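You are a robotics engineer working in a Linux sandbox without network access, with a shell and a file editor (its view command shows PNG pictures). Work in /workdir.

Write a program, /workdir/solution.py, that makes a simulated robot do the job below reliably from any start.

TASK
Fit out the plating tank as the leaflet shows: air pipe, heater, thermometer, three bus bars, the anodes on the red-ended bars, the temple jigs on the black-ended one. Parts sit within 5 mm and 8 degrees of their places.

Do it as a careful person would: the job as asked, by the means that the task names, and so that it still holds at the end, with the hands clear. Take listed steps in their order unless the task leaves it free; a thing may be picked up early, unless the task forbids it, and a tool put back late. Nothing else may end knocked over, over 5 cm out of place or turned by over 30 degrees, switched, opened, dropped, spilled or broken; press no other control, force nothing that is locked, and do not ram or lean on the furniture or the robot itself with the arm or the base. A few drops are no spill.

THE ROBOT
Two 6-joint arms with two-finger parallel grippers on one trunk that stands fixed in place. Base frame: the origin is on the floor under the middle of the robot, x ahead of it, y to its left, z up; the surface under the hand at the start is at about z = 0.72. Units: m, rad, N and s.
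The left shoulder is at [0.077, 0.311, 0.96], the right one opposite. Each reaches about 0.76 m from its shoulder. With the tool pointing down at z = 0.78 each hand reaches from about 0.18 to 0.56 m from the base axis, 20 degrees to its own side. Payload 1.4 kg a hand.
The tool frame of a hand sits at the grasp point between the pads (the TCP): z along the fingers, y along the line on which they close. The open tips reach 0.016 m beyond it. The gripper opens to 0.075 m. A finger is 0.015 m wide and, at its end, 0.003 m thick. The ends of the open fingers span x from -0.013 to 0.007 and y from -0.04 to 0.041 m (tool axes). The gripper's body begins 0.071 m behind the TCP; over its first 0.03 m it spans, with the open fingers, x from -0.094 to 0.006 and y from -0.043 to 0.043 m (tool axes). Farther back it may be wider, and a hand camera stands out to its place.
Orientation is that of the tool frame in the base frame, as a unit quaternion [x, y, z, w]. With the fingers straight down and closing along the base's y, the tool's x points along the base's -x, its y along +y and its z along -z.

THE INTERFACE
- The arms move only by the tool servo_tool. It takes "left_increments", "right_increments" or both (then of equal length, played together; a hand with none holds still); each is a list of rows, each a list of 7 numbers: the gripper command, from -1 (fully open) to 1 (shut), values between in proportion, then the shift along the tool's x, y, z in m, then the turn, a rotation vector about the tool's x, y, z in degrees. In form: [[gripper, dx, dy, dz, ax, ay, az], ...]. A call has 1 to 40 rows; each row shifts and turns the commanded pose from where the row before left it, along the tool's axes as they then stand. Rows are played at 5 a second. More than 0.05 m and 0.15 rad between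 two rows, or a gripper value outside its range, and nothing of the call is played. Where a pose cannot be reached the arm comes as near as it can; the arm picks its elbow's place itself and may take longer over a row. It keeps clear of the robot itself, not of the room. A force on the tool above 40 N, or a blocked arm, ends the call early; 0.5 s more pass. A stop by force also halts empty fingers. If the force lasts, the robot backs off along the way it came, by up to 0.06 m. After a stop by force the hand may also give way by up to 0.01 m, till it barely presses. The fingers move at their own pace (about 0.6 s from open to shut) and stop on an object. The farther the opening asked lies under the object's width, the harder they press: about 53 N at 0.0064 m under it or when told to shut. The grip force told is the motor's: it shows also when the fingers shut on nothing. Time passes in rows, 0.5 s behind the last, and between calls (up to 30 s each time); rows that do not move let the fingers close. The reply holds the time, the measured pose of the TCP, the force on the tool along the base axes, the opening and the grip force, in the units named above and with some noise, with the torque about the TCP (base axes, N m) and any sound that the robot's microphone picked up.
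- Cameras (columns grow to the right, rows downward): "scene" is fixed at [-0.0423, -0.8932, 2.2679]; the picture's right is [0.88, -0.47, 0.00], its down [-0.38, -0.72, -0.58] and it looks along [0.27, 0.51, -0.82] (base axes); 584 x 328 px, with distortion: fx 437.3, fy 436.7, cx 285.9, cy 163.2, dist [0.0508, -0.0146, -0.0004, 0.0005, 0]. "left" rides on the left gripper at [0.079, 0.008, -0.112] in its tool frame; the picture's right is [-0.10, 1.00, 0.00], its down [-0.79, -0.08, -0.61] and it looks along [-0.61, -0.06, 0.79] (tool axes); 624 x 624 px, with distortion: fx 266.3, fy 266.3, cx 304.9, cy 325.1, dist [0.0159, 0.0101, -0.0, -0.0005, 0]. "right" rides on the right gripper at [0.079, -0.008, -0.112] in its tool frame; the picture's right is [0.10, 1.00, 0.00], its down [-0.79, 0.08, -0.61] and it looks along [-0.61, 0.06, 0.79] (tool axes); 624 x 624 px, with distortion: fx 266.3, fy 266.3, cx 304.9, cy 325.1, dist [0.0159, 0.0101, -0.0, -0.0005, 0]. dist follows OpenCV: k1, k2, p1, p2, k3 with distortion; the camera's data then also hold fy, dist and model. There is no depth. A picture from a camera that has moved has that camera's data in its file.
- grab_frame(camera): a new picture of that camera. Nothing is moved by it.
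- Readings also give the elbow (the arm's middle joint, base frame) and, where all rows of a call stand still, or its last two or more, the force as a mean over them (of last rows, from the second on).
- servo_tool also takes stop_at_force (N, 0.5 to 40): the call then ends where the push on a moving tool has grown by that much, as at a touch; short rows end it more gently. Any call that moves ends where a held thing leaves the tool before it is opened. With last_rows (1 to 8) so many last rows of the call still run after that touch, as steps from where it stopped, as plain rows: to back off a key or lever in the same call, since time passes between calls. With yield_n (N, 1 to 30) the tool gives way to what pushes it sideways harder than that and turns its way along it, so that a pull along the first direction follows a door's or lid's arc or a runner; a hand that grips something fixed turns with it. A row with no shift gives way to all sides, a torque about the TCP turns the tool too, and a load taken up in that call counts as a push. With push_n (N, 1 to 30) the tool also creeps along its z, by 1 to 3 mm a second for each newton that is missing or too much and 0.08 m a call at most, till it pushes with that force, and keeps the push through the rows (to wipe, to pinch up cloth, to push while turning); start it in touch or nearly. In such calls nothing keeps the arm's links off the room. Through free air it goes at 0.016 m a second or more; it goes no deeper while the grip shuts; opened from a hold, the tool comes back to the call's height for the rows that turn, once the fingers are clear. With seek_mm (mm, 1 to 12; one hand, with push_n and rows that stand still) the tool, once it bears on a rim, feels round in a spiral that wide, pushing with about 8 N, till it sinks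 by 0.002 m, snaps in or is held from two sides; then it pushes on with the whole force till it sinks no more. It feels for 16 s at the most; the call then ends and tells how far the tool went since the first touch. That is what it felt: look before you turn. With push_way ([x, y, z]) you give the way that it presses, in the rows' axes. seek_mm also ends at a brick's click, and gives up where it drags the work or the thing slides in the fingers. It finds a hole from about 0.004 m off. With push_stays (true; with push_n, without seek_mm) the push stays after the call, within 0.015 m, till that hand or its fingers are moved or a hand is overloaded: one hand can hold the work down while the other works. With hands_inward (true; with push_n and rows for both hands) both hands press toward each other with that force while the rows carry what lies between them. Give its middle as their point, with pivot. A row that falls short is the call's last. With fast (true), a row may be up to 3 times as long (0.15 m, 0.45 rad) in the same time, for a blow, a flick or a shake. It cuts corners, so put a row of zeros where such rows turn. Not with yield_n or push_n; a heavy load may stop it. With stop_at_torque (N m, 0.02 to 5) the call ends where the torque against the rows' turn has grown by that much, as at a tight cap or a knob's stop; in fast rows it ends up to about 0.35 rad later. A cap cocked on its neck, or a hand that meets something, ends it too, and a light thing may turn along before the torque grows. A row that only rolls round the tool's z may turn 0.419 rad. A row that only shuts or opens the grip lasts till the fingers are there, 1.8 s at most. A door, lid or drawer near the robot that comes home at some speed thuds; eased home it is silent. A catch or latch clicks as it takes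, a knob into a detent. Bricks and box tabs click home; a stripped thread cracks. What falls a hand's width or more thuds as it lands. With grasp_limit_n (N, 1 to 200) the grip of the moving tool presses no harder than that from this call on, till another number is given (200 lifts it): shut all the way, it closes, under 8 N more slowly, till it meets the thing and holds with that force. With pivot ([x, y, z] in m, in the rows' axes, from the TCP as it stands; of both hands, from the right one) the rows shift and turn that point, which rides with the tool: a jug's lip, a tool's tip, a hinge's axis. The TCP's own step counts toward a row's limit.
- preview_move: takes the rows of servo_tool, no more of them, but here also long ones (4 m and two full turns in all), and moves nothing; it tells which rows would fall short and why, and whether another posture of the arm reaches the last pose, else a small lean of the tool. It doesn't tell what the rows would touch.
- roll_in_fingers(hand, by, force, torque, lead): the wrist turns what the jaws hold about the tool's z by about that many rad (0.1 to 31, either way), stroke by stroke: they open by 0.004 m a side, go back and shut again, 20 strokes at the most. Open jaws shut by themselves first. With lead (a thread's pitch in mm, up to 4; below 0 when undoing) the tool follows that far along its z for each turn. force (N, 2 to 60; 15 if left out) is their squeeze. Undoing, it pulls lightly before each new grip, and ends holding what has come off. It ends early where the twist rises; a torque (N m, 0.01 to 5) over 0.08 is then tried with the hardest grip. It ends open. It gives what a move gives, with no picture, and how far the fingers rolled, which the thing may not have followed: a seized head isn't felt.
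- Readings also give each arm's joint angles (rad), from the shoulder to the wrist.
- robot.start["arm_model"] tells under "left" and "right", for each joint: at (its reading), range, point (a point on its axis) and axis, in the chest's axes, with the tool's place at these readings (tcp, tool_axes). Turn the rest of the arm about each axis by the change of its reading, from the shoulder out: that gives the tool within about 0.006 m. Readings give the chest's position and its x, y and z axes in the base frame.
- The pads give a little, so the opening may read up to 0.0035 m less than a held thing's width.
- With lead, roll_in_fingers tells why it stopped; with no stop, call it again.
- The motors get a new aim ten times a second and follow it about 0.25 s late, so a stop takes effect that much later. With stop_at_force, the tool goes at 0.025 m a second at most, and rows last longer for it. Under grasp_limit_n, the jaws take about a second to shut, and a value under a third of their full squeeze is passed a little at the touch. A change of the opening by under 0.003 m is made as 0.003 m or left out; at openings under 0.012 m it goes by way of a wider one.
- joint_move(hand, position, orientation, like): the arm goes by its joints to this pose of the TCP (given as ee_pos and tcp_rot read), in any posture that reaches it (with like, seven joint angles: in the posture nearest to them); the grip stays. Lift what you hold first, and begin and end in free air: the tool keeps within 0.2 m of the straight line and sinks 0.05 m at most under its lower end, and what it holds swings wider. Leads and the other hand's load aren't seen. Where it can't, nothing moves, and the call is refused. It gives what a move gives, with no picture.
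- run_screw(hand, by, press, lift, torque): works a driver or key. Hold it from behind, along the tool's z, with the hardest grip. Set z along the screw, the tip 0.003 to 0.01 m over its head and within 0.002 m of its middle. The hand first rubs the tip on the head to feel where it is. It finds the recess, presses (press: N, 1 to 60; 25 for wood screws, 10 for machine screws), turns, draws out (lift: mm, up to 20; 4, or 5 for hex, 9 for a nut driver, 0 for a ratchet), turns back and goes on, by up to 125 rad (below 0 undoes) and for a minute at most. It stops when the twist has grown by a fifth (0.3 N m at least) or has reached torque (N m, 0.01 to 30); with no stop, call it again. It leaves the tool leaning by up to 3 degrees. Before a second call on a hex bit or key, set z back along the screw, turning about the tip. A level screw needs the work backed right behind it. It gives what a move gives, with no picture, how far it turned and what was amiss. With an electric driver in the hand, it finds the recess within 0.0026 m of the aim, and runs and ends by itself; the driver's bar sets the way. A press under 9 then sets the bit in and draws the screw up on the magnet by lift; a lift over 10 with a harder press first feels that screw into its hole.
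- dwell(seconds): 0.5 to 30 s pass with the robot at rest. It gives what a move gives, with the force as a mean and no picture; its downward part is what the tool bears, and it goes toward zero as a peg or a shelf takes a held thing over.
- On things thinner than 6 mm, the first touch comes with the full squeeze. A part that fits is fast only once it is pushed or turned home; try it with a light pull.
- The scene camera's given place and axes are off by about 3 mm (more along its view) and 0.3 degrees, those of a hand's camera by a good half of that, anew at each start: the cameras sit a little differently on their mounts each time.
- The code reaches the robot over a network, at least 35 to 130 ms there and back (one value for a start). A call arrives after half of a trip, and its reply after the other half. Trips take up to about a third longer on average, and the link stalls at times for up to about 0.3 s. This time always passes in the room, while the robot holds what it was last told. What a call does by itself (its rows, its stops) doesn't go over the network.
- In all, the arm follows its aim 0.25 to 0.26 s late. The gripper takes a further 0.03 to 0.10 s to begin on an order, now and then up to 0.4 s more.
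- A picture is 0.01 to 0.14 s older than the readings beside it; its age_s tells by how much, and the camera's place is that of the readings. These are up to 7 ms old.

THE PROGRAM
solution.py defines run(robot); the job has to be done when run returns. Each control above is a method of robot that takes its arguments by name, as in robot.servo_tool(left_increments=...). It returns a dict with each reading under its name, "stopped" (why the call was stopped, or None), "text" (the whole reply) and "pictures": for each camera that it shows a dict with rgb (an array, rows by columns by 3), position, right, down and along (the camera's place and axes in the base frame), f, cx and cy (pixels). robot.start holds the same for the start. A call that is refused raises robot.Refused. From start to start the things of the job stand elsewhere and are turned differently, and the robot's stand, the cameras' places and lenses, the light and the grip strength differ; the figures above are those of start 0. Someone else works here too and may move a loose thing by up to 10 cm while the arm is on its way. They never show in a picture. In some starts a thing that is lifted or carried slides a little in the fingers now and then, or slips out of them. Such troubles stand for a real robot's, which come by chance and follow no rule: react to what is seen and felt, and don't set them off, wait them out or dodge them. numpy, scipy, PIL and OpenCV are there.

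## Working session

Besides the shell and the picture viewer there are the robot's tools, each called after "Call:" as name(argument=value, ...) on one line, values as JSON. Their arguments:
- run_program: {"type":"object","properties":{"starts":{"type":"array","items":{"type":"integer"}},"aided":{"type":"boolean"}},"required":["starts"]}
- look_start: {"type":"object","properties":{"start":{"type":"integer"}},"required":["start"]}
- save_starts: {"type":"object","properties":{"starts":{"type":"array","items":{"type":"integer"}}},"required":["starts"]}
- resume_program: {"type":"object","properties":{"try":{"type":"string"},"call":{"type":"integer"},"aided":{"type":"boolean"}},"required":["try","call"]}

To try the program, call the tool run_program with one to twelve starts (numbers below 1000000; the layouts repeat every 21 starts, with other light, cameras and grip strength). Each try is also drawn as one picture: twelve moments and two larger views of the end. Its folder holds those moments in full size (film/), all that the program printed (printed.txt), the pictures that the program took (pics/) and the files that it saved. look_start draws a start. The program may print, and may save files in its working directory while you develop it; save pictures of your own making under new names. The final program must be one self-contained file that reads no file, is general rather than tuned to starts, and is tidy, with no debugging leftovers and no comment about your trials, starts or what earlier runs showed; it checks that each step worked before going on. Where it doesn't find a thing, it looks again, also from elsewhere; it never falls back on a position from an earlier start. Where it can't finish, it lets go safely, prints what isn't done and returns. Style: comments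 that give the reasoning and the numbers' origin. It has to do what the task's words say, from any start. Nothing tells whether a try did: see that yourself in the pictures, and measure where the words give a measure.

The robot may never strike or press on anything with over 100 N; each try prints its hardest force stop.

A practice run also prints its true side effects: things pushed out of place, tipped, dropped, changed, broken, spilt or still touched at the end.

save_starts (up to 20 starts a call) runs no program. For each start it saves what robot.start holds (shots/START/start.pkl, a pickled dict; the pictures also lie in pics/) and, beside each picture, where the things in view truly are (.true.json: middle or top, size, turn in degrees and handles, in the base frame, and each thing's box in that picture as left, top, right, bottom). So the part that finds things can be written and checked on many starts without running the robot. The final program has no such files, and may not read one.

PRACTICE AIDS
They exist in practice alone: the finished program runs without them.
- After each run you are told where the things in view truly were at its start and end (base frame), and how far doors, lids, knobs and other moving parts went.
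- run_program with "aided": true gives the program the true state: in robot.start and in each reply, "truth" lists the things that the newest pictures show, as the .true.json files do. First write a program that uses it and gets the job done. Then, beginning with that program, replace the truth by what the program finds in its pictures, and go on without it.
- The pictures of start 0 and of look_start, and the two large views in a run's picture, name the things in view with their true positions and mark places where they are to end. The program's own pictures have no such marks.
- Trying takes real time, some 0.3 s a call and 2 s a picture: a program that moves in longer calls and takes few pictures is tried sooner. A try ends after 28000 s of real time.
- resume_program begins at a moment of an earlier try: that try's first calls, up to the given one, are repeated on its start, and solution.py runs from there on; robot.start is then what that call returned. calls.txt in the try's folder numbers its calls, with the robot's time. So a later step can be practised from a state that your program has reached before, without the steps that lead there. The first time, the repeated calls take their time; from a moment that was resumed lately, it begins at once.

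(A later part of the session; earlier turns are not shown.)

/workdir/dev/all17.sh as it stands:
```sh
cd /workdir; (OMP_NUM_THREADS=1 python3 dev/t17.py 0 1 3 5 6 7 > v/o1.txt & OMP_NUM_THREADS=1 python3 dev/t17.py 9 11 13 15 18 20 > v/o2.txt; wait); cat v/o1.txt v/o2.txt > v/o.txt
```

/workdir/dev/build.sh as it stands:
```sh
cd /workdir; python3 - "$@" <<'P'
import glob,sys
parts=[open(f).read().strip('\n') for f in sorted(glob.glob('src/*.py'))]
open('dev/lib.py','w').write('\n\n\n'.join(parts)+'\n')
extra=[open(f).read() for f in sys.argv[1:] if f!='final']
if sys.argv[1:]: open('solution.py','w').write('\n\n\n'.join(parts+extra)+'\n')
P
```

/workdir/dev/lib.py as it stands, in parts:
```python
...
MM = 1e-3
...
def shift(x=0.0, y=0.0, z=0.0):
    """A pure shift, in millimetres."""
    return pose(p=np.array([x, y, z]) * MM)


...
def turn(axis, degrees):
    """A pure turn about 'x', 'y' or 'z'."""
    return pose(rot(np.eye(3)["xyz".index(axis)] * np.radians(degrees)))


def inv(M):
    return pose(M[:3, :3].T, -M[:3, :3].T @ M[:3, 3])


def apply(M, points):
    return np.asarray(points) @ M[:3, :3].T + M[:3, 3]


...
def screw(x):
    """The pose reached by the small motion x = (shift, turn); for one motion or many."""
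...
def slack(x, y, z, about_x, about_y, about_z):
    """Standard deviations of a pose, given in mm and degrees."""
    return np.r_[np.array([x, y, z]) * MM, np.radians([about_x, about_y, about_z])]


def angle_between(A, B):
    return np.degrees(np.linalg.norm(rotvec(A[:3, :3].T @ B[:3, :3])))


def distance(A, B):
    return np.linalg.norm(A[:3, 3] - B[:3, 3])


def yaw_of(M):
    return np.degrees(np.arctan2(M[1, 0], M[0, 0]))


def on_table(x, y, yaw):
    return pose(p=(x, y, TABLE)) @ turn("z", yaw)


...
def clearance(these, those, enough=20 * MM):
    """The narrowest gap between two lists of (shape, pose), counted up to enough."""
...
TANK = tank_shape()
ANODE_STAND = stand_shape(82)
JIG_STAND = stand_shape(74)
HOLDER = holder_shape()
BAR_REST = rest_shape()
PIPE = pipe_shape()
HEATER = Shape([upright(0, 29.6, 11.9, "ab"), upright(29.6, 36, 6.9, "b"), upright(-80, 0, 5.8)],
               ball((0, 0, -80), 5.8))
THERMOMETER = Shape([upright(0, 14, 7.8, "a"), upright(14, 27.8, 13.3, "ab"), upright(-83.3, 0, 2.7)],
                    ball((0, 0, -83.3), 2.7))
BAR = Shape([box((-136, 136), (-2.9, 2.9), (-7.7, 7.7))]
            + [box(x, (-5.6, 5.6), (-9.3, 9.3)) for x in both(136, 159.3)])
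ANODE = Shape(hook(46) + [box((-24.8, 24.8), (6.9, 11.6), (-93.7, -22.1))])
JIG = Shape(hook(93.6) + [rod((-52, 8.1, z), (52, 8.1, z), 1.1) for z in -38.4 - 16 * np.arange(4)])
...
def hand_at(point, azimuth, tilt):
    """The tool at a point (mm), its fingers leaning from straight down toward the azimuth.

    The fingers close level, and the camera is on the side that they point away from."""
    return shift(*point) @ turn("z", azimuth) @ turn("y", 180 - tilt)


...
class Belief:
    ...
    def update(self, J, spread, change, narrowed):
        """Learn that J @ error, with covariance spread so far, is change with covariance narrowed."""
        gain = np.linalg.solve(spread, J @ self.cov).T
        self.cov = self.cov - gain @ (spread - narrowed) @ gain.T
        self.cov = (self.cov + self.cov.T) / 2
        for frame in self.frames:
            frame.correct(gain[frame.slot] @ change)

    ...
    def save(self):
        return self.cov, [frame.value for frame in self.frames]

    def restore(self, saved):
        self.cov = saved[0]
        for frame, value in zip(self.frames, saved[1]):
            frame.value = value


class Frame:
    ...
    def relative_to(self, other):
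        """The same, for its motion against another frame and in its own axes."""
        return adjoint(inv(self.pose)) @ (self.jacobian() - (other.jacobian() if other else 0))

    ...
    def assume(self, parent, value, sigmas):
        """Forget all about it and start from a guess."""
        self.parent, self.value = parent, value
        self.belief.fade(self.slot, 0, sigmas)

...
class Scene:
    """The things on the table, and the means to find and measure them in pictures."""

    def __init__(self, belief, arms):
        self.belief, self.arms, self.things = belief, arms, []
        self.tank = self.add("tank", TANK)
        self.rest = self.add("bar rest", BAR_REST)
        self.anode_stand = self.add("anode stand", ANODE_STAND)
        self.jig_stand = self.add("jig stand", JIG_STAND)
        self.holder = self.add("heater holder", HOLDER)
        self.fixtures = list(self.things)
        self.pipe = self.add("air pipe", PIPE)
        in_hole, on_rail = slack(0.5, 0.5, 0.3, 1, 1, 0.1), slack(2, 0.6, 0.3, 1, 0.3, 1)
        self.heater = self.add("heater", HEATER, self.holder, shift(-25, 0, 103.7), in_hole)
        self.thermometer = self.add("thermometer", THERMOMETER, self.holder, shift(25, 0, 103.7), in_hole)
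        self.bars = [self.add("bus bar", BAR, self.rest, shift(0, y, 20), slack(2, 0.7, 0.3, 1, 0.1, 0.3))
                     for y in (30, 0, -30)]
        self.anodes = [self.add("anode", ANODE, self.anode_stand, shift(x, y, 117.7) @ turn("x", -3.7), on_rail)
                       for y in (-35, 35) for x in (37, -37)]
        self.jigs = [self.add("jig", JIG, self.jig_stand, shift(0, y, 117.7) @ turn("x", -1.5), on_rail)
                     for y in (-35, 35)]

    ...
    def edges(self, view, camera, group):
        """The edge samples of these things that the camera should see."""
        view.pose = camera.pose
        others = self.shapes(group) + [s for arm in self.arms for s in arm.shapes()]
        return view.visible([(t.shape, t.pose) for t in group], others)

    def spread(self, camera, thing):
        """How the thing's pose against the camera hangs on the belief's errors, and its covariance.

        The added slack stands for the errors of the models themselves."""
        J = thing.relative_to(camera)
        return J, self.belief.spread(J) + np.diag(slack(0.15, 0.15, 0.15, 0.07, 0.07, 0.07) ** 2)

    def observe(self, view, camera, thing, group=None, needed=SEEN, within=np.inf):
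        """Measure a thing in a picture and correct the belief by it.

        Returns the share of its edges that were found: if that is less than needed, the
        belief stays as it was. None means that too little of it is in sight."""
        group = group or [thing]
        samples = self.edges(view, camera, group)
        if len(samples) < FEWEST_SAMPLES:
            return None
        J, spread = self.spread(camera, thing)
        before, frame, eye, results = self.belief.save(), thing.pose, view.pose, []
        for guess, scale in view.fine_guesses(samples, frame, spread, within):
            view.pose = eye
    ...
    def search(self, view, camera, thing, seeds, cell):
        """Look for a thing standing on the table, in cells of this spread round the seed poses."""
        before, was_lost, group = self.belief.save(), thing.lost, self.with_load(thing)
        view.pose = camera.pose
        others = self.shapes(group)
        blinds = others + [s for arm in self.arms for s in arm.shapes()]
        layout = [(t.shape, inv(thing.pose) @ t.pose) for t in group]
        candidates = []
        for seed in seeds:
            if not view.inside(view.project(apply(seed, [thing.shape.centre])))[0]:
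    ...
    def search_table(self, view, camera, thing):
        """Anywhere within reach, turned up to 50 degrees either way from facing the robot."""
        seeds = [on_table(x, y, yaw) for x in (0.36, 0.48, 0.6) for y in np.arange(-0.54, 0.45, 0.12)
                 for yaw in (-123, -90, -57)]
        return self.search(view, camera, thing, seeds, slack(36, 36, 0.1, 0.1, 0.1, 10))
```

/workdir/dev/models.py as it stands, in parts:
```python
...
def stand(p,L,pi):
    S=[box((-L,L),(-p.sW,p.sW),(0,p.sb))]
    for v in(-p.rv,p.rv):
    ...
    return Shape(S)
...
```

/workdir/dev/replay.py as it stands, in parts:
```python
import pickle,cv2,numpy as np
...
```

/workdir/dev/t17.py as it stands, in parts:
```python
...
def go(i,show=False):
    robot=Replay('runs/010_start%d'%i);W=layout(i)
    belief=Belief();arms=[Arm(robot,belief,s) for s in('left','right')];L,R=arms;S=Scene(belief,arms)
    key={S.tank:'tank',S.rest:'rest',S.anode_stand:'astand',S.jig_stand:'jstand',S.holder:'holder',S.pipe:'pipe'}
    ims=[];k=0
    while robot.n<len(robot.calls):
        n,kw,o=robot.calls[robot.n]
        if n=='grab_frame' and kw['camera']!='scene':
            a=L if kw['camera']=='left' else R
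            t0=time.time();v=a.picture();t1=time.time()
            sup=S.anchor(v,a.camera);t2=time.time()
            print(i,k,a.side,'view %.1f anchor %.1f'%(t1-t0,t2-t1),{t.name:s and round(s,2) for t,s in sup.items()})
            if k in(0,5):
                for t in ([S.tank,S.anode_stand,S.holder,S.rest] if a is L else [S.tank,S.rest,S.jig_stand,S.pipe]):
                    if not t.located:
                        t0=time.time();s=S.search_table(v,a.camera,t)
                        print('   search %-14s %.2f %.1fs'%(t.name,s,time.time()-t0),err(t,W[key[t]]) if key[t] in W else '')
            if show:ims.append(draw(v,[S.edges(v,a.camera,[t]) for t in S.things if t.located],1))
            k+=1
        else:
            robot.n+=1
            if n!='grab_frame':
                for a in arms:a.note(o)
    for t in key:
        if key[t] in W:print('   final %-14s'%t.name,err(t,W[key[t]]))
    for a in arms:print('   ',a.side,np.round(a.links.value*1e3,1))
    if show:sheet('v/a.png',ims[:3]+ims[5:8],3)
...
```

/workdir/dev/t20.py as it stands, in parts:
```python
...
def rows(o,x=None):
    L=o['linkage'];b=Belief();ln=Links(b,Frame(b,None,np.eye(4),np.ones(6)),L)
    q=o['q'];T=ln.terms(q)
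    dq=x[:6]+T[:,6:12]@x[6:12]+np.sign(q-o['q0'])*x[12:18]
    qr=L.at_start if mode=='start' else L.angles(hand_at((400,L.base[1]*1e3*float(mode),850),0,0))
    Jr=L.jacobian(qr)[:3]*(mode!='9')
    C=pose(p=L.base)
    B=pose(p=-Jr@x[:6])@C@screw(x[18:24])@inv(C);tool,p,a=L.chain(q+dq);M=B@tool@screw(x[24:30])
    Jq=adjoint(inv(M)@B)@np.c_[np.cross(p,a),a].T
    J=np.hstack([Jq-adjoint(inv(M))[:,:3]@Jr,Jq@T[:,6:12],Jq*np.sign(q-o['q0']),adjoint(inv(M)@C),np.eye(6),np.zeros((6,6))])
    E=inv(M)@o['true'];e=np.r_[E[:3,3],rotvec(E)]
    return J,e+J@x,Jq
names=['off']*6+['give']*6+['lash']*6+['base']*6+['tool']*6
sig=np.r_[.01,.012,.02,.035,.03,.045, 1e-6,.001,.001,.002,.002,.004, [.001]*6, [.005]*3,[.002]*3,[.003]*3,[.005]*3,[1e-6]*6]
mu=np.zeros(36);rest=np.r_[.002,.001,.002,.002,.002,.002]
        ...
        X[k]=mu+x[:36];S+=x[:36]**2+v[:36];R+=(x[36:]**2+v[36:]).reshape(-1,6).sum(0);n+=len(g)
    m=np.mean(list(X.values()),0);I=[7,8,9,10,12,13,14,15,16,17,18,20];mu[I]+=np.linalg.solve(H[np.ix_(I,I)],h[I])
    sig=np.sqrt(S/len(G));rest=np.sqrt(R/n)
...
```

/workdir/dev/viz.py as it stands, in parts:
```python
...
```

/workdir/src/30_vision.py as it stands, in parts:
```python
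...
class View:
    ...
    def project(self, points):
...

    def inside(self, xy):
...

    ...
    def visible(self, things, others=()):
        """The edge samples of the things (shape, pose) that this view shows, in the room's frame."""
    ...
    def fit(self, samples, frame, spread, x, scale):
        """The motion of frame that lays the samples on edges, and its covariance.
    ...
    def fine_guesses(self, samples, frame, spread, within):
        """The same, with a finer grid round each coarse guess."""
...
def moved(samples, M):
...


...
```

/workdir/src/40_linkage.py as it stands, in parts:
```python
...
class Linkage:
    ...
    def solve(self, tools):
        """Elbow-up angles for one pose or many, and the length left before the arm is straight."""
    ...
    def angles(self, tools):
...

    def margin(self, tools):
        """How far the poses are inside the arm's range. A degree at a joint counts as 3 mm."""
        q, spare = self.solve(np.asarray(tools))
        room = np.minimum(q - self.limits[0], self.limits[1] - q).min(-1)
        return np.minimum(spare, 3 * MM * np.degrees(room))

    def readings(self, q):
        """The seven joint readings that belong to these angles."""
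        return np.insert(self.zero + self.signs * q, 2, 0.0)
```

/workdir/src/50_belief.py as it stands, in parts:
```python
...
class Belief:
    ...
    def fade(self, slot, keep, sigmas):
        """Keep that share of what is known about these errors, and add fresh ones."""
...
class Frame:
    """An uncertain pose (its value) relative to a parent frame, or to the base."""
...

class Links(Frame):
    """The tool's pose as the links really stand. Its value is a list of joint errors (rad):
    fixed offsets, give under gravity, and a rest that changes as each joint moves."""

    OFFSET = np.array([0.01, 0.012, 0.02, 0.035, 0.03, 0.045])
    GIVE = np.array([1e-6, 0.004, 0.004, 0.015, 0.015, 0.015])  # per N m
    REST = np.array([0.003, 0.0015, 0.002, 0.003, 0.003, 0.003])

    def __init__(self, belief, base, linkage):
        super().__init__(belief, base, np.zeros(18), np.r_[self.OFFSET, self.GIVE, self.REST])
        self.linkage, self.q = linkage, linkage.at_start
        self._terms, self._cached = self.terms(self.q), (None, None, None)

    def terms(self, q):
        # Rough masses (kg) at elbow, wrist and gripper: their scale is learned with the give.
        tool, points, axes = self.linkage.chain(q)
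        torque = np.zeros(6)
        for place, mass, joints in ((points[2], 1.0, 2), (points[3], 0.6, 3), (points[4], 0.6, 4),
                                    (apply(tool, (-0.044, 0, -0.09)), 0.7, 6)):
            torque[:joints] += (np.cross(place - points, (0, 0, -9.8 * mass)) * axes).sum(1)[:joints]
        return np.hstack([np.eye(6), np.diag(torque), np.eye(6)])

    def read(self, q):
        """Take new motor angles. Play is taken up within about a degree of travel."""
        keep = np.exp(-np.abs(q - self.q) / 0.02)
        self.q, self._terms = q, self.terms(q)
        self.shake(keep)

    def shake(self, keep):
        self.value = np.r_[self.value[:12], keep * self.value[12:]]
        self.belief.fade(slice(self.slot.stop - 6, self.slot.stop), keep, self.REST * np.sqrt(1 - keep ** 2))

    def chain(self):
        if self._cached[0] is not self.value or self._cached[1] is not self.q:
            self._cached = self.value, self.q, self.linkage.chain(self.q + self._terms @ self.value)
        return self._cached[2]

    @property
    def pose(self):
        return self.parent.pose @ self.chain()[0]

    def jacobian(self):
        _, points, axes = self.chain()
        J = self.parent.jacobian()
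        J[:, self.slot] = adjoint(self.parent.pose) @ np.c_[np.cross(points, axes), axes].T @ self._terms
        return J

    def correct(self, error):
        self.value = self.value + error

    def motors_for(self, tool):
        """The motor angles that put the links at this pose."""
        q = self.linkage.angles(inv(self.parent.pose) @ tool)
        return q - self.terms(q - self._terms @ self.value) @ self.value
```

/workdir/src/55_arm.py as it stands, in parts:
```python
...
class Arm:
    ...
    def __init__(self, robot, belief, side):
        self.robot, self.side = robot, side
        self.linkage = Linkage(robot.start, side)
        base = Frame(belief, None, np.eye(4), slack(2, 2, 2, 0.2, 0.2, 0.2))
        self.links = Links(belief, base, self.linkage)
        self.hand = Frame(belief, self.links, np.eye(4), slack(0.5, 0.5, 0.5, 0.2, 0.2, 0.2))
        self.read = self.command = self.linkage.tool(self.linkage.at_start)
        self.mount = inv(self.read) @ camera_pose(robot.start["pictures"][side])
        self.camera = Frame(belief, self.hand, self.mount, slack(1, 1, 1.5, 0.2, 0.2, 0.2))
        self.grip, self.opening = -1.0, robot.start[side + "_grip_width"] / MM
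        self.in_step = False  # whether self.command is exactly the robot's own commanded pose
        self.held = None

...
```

```bash
cd /workdir && sed -i 's/I=\[7,8,9,10,12,13,14,15,16,17,18,20\]/I=[7,8,9,10,22,27]/; s/\[.001\]\*6, \[.005\]/[1e-6]*6, [.005]/' dev/t20.py && OMP_NUM_THREADS=1 python3 dev/t20.py 1; sed 's/hand_at((400,L.base\[1\]\*1e3\*float(mode),850)/hand_at((480,L.base[1]*1e3*float(mode),850)/' dev/t20.py > dev/t21.py; OMP_NUM_THREADS=1 python3 dev/t21.py 1
```

```text
1 4401.9970241210585
off sig [ 4.7  6.1  5.  37.3 17.6 43.6] mean [ 0.   4.3  0.  11.4  2.9 11.6]
give sig [0.  0.  0.1 0.4 1.1 4. ] mean [ 0.   1.1  1.4  5.4 14.9 -0. ]
lash sig [0. 0. 0. 0. 0. 0.] mean [ 0. -0.  0. -0. -0. -0.]
base sig [0.9 0.7 0.8 2.8 2.7 0.3] mean [  0.2   0.   -0.2  -0.9 -16.7   0. ]
tool sig [1.8 1.1 1.8 0.9 1.8 5.8] mean [-0.   0.3  0.2 -2.8  0.4 -0.1]
rest [2.  1.5 0.9 1.5 1.7 0.8]
1 4402.797051216753
off sig [ 4.6  4.6  4.1 37.1 17.6 41.9] mean [-0.1  2.8  0.1 11.5  2.8 11.4]
give sig [0.  0.  0.1 0.4 1.1 4. ] mean [ 0.   1.2  1.4  5.2 14.7 -0. ]
lash sig [0. 0. 0. 0. 0. 0.] mean [ 0. -0.  0. -0. -0. -0.]
base sig [1.  0.4 0.5 2.8 1.8 0.3] mean [  0.3   0.   -0.1  -0.9 -16.6   0. ]
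tool sig [1.7 1.1 1.8 1.1 2.  9.2] mean [-0.1  0.3  0.2 -2.9  0.6  0.1]
rest [2.  1.6 0.8 1.5 1.9 0.9]
```

```bash
cd /workdir && python3 - <<'E'
p='src/50_belief.py';s=open(p).read()
i=s.index('class Links(Frame):')
s=s[:i]+'''class Links(Frame):
    """The tool's pose as the links really stand. Its value is a list of joint errors (rad):
    fixed offsets, give under gravity, and play that changes as each joint moves.

    The figures are this type of arm's, from hand-camera pictures in many postures."""

    OFFSET = np.array([0.005, 0.006, 0.005, 0.04, 0.02, 0.05])
    GIVE = np.array([0, 1.2, 1.4, 5.3, 14.7, 0]) * 1e-3  # per N m
    GIVE_SPREAD = np.array([0.01, 0.3, 0.4, 1, 2.5, 4]) * 1e-3
    PLAY = np.array([0.003, 0.0022, 0.0015, 0.0025, 0.0025, 0.002])
    NOSE_UP = 0.95  # degrees: the readings allow for the mean sag

    def __init__(self, belief, linkage):
        shoulder = Frame(belief, None, pose(p=linkage.base) @ turn("y", -self.NOSE_UP), slack(1, 1, 1, 0.17, 0.17, 0.05))
        super().__init__(belief, shoulder, np.r_[np.zeros(6), self.GIVE, np.zeros(6)],
                         np.r_[self.OFFSET, self.GIVE_SPREAD, self.PLAY])
        self.linkage, self.q = linkage, linkage.at_start
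        self._terms, self._cached = self.terms(self.q), (None, None, None)
        # The readings are true in position, despite the offsets, with the tool pointing
        # down in the middle of its range.
        self.lever = linkage.jacobian(linkage.angles(hand_at((440, linkage.base[1] / MM, 850), 0, 0)))[:3]

    def terms(self, q):
        # Rough masses (kg) at elbow, wrist and gripper: their scale is part of the give.
        tool, points, axes = self.linkage.chain(q)
        torque = np.zeros(6)
        for place, mass, joints in ((points[2], 1.0, 2), (points[3], 0.6, 3), (points[4], 0.6, 4),
                                    (apply(tool, (-0.044, 0, -0.09)), 0.7, 6)):
            torque[:joints] += (np.cross(place - points, (0, 0, -9.8 * mass)) * axes).sum(1)[:joints]
        return np.hstack([np.eye(6), np.diag(torque), np.eye(6)])

    def read(self, q):
        """Take new motor angles. Play is taken up within about a degree of travel."""
        keep = np.exp(-np.abs(q - self.q) / 0.02)
        self.q, self._terms = q, self.terms(q)
        self.shake(keep)

    def shake(self, keep=0.0, size=1.0):
        self.value = np.r_[self.value[:12], keep * self.value[12:]]
        self.belief.fade(slice(self.slot.stop - 6, self.slot.stop), keep, size * self.PLAY * np.sqrt(1 - keep ** 2))

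    @property
    def root(self):
        """Takes the linkage's own base frame to the true one."""
        return self.parent.pose @ pose(p=-self.linkage.base - self.lever @ self.value[:6])

    def chain(self):
        """The tool's true pose, and a point on each joint's axis with its direction."""
        if self._cached[0] is not self.value or self._cached[1] is not self.q:
            root, (tool, points, axes) = self.root, self.linkage.chain(self.q + self._terms @ self.value)
            self._cached = self.value, self.q, (root @ tool, apply(root, points), axes @ root[:3, :3].T)
        return self._cached[2]

    @property
    def pose(self):
        return self.chain()[0]

    def jacobian(self):
        _, points, axes = self.chain()
        J = self.parent.jacobian()
        J[:, self.slot] = np.c_[np.cross(points, axes), axes].T @ self._terms
        J[:3, self.slot.start:self.slot.start + 6] -= self.lever
        return J

    def correct(self, error):
        self.value = self.value + error

    def motors_for(self, tool):
        """The motor angles that put the links at this pose."""
        q = self.linkage.angles(inv(self.root) @ tool)
        return q - self.terms(q - self._terms @ self.value) @ self.value

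    def margin(self, tools):
        """How far the poses are inside the arm's range. A degree at a joint counts as 3 mm."""
        q, spare = self.linkage.solve(inv(self.root) @ tools)
        q = q - self.value[:6]
        room = np.minimum(q - self.linkage.limits[0], self.linkage.limits[1] - q).min(-1)
        return np.minimum(spare, 3 * MM * np.degrees(room))
'''
open(p,'w').write(s)
p='src/40_linkage.py';s=open(p).read()
s=s[:s.index('    def margin(')]+s[s.index('    def readings('):]
open(p,'w').write(s)
p='src/55_arm.py';s=open(p).read()
s=s.replace('''        base = Frame(belief, None, np.eye(4), slack(2, 2, 2, 0.2, 0.2, 0.2))
        self.links = Links(belief, base, self.linkage)
''','''        self.links = Links(belief, self.linkage)
''').replace("slack(1, 1, 1.5, 0.2, 0.2, 0.2))","slack(1.2, 1.2, 2, 0.2, 0.2, 0.2))")
open(p,'w').write(s)
E
bash dev/build.sh; bash dev/all17.sh; grep -E "search|^[0-9]+ 0 " v/o.txt | cut -c1-30 | sed 's/   search//;s/left view.*//;s/[a-z]//g' | tr -s ' ' | tr '\n' ' ' | fold -w 200; echo; grep -E "0\.[0-5][0-9]?[,}]|None" v/o.txt | grep -v "rest': 0.5" | head -30;  grep "final tank" v/o.txt
```

```text
0 0   0.80   0.76   0.78   0.76   0.68   0.88  1 0   0.69   0.74   0.73   0.70   0.51   0.60  3 0   0.78   0.72   0.72   0.66   0.79   0.89  5 0   0.82   0.77   0.80   0.76   0.79   0.77  6 0   0.78  
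 0.78   0.81   0.68   0.73   0.90  7 0   0.72   0.76   0.77   0.78   0.77   0.86  9 0   0.81   0.80   0.79   0.73   0.79   0.79  11 0   0.72   0.76   0.73   0.59   0.70   0.89  13 0   0.73   0.70   0.
74   0.77   0.83   0.70  15 0   0.74   0.72   0.81   0.71   0.78   0.82  18 0   0.76   0.74   0.77   0.80   0.78   0.88  20 0   0.82   0.76   0.76   0.85   0.74   0.90  
1 6 right view 0.0 anchor 0.1 {'tank': 0.72, 'jig stand': 0.27, 'anode stand': 0.63, 'heater holder': 0.78, 'bar rest': 0.75}
1 7 right view 0.0 anchor 0.2 {'jig stand': 0.63, 'tank': 0.34}
1 9 right view 0.0 anchor 0.2 {'tank': 0.74, 'jig stand': 0.29}
1 10 right view 0.0 anchor 0.1 {'jig stand': 0.66, 'tank': 0.33, 'bar rest': 0.4, 'anode stand': 0.2, 'heater holder': 0.28}
15 3 left view 0.0 anchor 0.1 {'tank': 0.78, 'bar rest': 0.46, 'anode stand': 0.78}
15 4 left view 0.0 anchor 0.0 {'tank': 0.74, 'heater holder': 0.77, 'anode stand': 0.64, 'bar rest': 0.43}
15 10 right view 0.0 anchor 0.0 {'tank': 0.75, 'jig stand': 0.9, 'bar rest': 0.45, 'anode stand': 0.72}
   final tank             0.9   0.1  -0.1|  0.1  -0.0  -0.3
   final tank            -0.8   0.1   0.0|  0.0   0.0   0.6
   final tank             0.6  -0.1   0.0|  0.0  -0.0  -0.2
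   final tank            -0.3  -1.1  -0.0|  0.1  -0.0  -0.5
   final tank            -0.6   0.2  -0.1|  0.0  -0.0  -0.1
   final tank            -0.3  -0.3  -0.1| -0.0  -0.0   0.3
   final tank            -0.1  -0.3   0.0|  0.0  -0.0   0.3
   final tank            -0.1  -0.3   0.1|  0.1  -0.0  -0.4
   final tank             0.7  -0.7  -0.0| -0.0  -0.0   0.4
   final tank             1.1  -0.8  -0.0|  0.0   0.0  -0.5
   final tank             0.9  -1.5   0.0|  0.0  -0.0  -0.5
   final tank             0.7  -1.1   0.0|  0.0  -0.0   0.0
```

```bash
cd /workdir && cat > src/60_scene.py <<'E'
# ------------------------------------------------------------ what stands where

ANYWHERE = slack(150, 150, 0.3, 0.1, 0.1, 30)
FEWEST_SAMPLES = 20
# A thing that is where the fit puts it shows about 0.75 of its edges. Chance gives 0.25,
# and a fit that has slid along the thing's own long edges up to 0.6.
SEEN, SURE = 0.45, 0.62


class Thing(Frame):
    def __init__(self, belief, name, shape, parent=None, value=np.eye(4), sigmas=ANYWHERE):
        super().__init__(belief, parent, value, sigmas)
        self.name, self.shape, self.lost = name, shape, parent is None

    @property
    def located(self):
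        return not self.lost and (not isinstance(self.parent, Thing) or self.parent.located)


class Scene:
    """The things on the table, and the means to find and measure them in pictures."""

    def __init__(self, belief, arms):
        self.belief, self.arms, self.things = belief, arms, []
        self.tank = self.add("tank", TANK)
        self.anode_stand = self.add("anode stand", ANODE_STAND)
        self.jig_stand = self.add("jig stand", JIG_STAND)
        self.holder = self.add("heater holder", HOLDER)
        self.rest = self.add("bar rest", BAR_REST)
        self.pipe = self.add("air pipe", PIPE)
        in_hole, on_rail = slack(0.5, 0.5, 0.3, 1, 1, 0.1), slack(2, 0.6, 0.3, 1, 0.3, 1)
        self.heater = self.add("heater", HEATER, self.holder, shift(-25, 0, 103.7), in_hole)
        self.thermometer = self.add("thermometer", THERMOMETER, self.holder, shift(25, 0, 103.7), in_hole)
        self.bars = [self.add("bus bar", BAR, self.rest, shift(0, y, 20), slack(2, 0.7, 0.3, 1, 0.1, 0.3))
                     for y in (30, 0, -30)]
        self.anodes = [self.add("anode", ANODE, self.anode_stand, shift(x, y, 117.7) @ turn("x", -3.7), on_rail)
                       for y in (-35, 35) for x in (37, -37)]
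        self.jigs = [self.add("jig", JIG, self.jig_stand, shift(0, y, 117.7) @ turn("x", -1.5), on_rail)
                     for y in (-35, 35)]

    def add(self, *description):
        self.things.append(Thing(self.belief, *description))
        return self.things[-1]

    def standing(self):
        """The things that stand on the table itself."""
        return [t for t in self.things if t.parent is None]

    def with_load(self, thing):
        return [thing] + [t for t in self.things if t.parent is thing and not t.lost]

    def shapes(self, without=()):
        return [(t.shape, t.pose) for t in self.things if t.located and t not in without]

    def edges(self, view, camera, group):
        """The edge samples of these things that the camera should see."""
        view.pose = camera.pose
        others = self.shapes(group) + [s for arm in self.arms for s in arm.shapes()]
        return view.visible([(t.shape, t.pose) for t in group], others)

    def spread(self, camera, thing):
        """How the thing's pose against the camera hangs on the belief's errors, and its covariance.

        The added slack stands for the errors of the models themselves."""
        J = thing.relative_to(camera)
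        return J, self.belief.spread(J) + np.diag(slack(0.15, 0.15, 0.15, 0.07, 0.07, 0.07) ** 2)

    def observe(self, view, camera, thing, needed=SEEN, group=None, within=np.inf):
        """Measure a thing in a picture and correct the belief by it.

        Returns the share of its edges that were found: if that is less than needed, the
        belief stays as it was. None means that too little of it is in sight."""
        group = group or [thing]
        samples = self.edges(view, camera, group)
        if len(samples) < FEWEST_SAMPLES:
            return None
        J, spread = self.spread(camera, thing)
        before, frame, eye, results = self.belief.save(), thing.pose, view.pose, []
        for guess, scale in view.fine_guesses(samples, frame, spread, within):
            view.pose = eye
            x, narrowed = view.fit(samples, frame, spread, guess, scale)
            surprise = x @ np.linalg.solve(spread, x)
            fitted = moved(samples, frame @ screw(x) @ inv(frame))
            if within == np.inf and np.abs(view.project(fitted[:, :3]) - view.project(samples[:, :3])).max() < 4:
                self.belief.update(J, spread, x, narrowed)
            else:  # so far off that other edges may be in sight now: fit once more from there
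                self.belief.update(J, spread, x, spread)
                fitted, there = self.edges(view, camera, group), thing.pose
                if len(fitted):
                    J_there, spread_there = self.spread(camera, thing)
                    x, narrowed = view.fit(fitted, there, spread_there, np.zeros(6), 1)
                    self.belief.update(J_there, spread_there, x, narrowed)
                    fitted = moved(fitted, there @ screw(x) @ inv(there))
            support = view.support(fitted) * min(1, 2 * len(fitted) / len(samples))
            results.append((support - 0.004 * surprise, support, self.belief.save()))
            self.belief.restore(before)
        _, support, after = max(results, key=lambda result: result[0])
        if support >= needed:
            self.belief.restore(after)
        view.pose = camera.pose
        return support

    def anchor(self, view, camera):
        """Measure all that stands in sight, the best seen first, and follow what was moved.

        Returns the share of each one's edges that were found."""
        counts = {t: len(self.edges(view, camera, [t])) for t in self.standing() if t.located}
        shown = [t for t in sorted(counts, key=counts.get, reverse=True) if counts[t] > 3 * FEWEST_SAMPLES]
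        within = np.inf
        if shown and np.trace(self.spread(camera, shown[0])[1][3:, 3:]) > np.radians(1.5) ** 2:
            # The camera's own pose is vague, and one thing alone can mislead: get a first
            # idea from all of them together, without counting it as knowledge.
            cov = self.belief.cov
            self.observe(view, camera, shown[0], group=[t for s in shown for t in self.with_load(s)])
            self.belief.cov, within = cov, 3
        supports = {t: self.observe(view, camera, t, SURE, within=within) or 0 for t in shown}
        for thing in [t for t in shown if supports[t] < SURE]:
            supports[thing] = self.follow(view, camera, thing)
        return supports

    def follow(self, view, camera, thing):
        """A doubtful fit: take a clearly better one nearby if there is one."""
        group, last = self.with_load(thing), thing.pose
        needed = max(SEEN, self.observe(view, camera, thing, 2, group) or 0) + 0.1
        support = self.search(view, camera, thing, [last], slack(12, 12, 0.1, 0.1, 0.1, 4), needed)
        if support < SURE:
            seeds = [last @ shift(x, y) for x in (-80, 0, 80) for y in (-80, 0, 80)]
            support = max(support, self.search(view, camera, thing, seeds, slack(24, 24, 0.1, 0.1, 0.1, 12),
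                                               max(needed, support + 0.02)))
        return support if support >= needed else self.observe(view, camera, thing) or 0

    def search(self, view, camera, thing, seeds, cell, needed):
        """Look for a thing standing on the table, in cells of this spread round the seed poses."""
        before, was_lost, group = self.belief.save(), thing.lost, self.with_load(thing)
        view.pose = camera.pose
        others = self.shapes(group)
        blinds = others + [s for arm in self.arms for s in arm.shapes()]
        layout = [(t.shape, inv(thing.pose) @ t.pose) for t in group]
        candidates = []
        for seed in seeds:
            if not view.inside(view.project(apply(seed, thing.shape.corners))).any():
                continue
            samples = view.visible([(shape, seed @ M) for shape, M in layout], blinds)
            if len(samples) > 3 * FEWEST_SAMPLES:
                guesses = view.guesses(samples, seed, np.diag(cell ** 2), 2 if len(seeds) > 1 else 5, 1500)
                candidates += [(score * len(samples) ** 0.25, seed @ screw(x)) for score, x, _ in guesses]
        tried, best = [], (0, before)
        for _, M in sorted(candidates, key=lambda candidate: -candidate[0]):
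            if len(tried) == 6 or best[0] > 0.75:
                break
            if any(distance(M, other) < 8 * MM and angle_between(M, other) < 6 for other in tried):
                continue
            if clearance([(thing.shape, M)], others) < -8 * MM:
                continue
            tried.append(M)
            thing.assume(None, on_table(*M[:2, 3], yaw_of(M)), ANYWHERE)
            thing.lost = False
            support = self.observe(view, camera, thing, group=group, within=5) or 0
            best = max(best, (support, self.belief.save()), key=lambda result: result[0])
            self.belief.restore(before)
        found = best[0] >= needed
        self.belief.restore(best[1] if found else before)
        thing.lost = was_lost and not found
        return best[0]

    def search_table(self, view, camera, thing):
        """Anywhere within reach, turned up to 50 degrees either way from facing the robot."""
        seeds = [on_table(x, y, yaw) for x in (0.36, 0.48, 0.6) for y in np.arange(-0.54, 0.45, 0.12)
                 for yaw in (-123, -90, -57)]
        seeds = [M for M in seeds if view.inside(view.project(apply(M, [thing.shape.centre])))[0]]
        support = self.search(view, camera, thing, seeds, slack(36, 36, 0.1, 0.1, 0.1, 10), 0.5)
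        if thing.located and support < 0.75:
            self.search(view, camera, thing, [thing.pose], slack(12, 12, 0.1, 0.1, 0.1, 4), support + 0.03)
E
sed -i 's/s=S.search_table(v,a.camera,t)/S.search_table(v,a.camera,t);s=S.observe(v,a.camera,t,2,S.with_load(t)) or 0/' dev/t17.py
bash dev/build.sh; time bash dev/all17.sh; grep -E "search|^[0-9]+ 0 " v/o.txt | cut -c1-30 | sed 's/   search//;s/left view.*//;s/[a-z]//g' | tr -s ' ' | tr '\n' ' ' | fold -w 200; echo; grep -E "0\.[0-5][0-9]?[,}]|None| 0[,}]" v/o.txt | head -40;  grep "final" v/o.txt | awk -F'|' '{n=split($1,a," "); if (a[n-2]^2+a[n-1]^2>6) print}'
```

```text
0 0   0.80   0.76   0.79   0.76   0.68   0.89  1 0   0.70   0.74   0.73   0.70   0.72   0.60  3 0   0.78   0.72   0.72   0.76   0.79   0.89  5 0   0.82   0.77   0.80   0.76   0.79   0.77  6 0   0.77  
 0.78   0.81   0.68   0.73   0.90  7 0   0.72   0.77   0.77   0.78   0.77   0.86  9 0   0.81   0.80   0.79   0.73   0.79   0.79  11 0   0.72   0.76   0.73   0.59   0.70   0.90  13 0   0.73   0.70   0.
74   0.77   0.83   0.71  15 0   0.74   0.72   0.81   0.79   0.78   0.82  18 0   0.76   0.74   0.77   0.80   0.78   0.88  20 0   0.82   0.76   0.77   0.85   0.74   0.90  
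1 3 left view 0.0 anchor 0.5 {'tank': 0.74, 'bar rest': 0.58, 'anode stand': 0.64}
1 5 right view 0.0 anchor 2.0 {'tank': 0.65, 'anode stand': 0.61, 'bar rest': 0.59, 'heater holder': 0.8}
1 10 right view 0.0 anchor 0.4 {'jig stand': 0.75, 'tank': 0.63, 'air pipe': 0.65, 'bar rest': 0.56, 'anode stand': 0.64, 'heater holder': 0.73}
7 3 left view 0.0 anchor 0.6 {'tank': 0.71, 'bar rest': 0.59, 'anode stand': 0.67}
11 3 left view 0.0 anchor 0.6 {'tank': 0.72, 'bar rest': 0.54}
11 4 left view 0.0 anchor 0.9 {'tank': 0.64, 'anode stand': 0.66, 'heater holder': 0.66, 'bar rest': 0.57}
11 10 right view 0.0 anchor 0.2 {'jig stand': 0.75, 'tank': 0.77, 'air pipe': 0.87, 'bar rest': 0.58, 'anode stand': 0.75}
13 4 left view 0.0 anchor 0.4 {'tank': 0.68, 'anode stand': 0.64, 'heater holder': 0.73, 'bar rest': 0.53}
   final bar rest        32.8 258.0  -0.0|  0.0  -0.0  -6.3
real	0m47.657s
user	1m31.662s
sys	0m1.050s
```

```bash
cd /workdir && grep -B22 "32.8 258" v/o.txt | cut -c1-150 | grep -v final
```

```text
    left [ 0.4  1.8  0.2 49.6  6.9 41.6  0.   1.2  1.4  5.3 14.9  0.   0.2 -0.1
 -0.2 -0.8 -0.1 -0.1]
    right [  1.   -2.7   2.1  79.3  13.8 -21.    0.    1.2   1.6   5.4  14.5   0.
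  -0.9   1.5   0.2  -0.7   1.4   0.7]
3 0 left view 0.0 anchor 0.0 {}
   search tank           0.78 0.6s -12.2  12.6  -0.0|  0.0  -0.0   2.8
   search anode stand    0.72 1.5s  -9.8  -6.5   0.0|  0.0  -0.0   3.1
   search heater holder  0.72 0.9s  -4.2  -0.5   0.1| -0.0  -0.0   3.6
   search bar rest       0.76 1.1s  34.0 274.3  -0.0|  0.0  -0.0  -3.0
3 1 left view 0.0 anchor 0.1 {'tank': 0.82, 'anode stand': 0.83}
3 2 left view 0.0 anchor 0.1 {'anode stand': 0.77, 'tank': 0.77, 'heater holder': 0.8}
3 3 left view 0.0 anchor 0.1 {'tank': 0.79, 'anode stand': 0.9}
3 4 left view 0.0 anchor 0.0 {'tank': 0.7, 'anode stand': 0.71, 'heater holder': 0.67}
3 5 right view 0.0 anchor 0.3 {'tank': 0.8, 'anode stand': 0.68, 'heater holder': 0.75}
   search jig stand      0.79 0.8s   1.5  -1.1  -0.1| -0.0  -0.0  -0.8
   search air pipe       0.89 0.7s   1.8  -1.7   0.1|  0.0  -0.0  -0.5
3 6 right view 0.0 anchor 0.1 {'tank': 0.78, 'jig stand': 0.73, 'anode stand': 0.63, 'heater holder': 0.71}
3 7 right view 0.0 anchor 0.1 {'jig stand': 0.74, 'tank': 0.81}
3 8 right view 0.0 anchor 0.1 {'tank': 0.84, 'anode stand': 0.69, 'heater holder': 0.74}
3 9 right view 0.0 anchor 0.1 {'tank': 0.85, 'jig stand': 0.95}
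3 10 right view 0.0 anchor 0.0 {'tank': 0.77, 'jig stand': 0.74, 'air pipe': 0.86}
```

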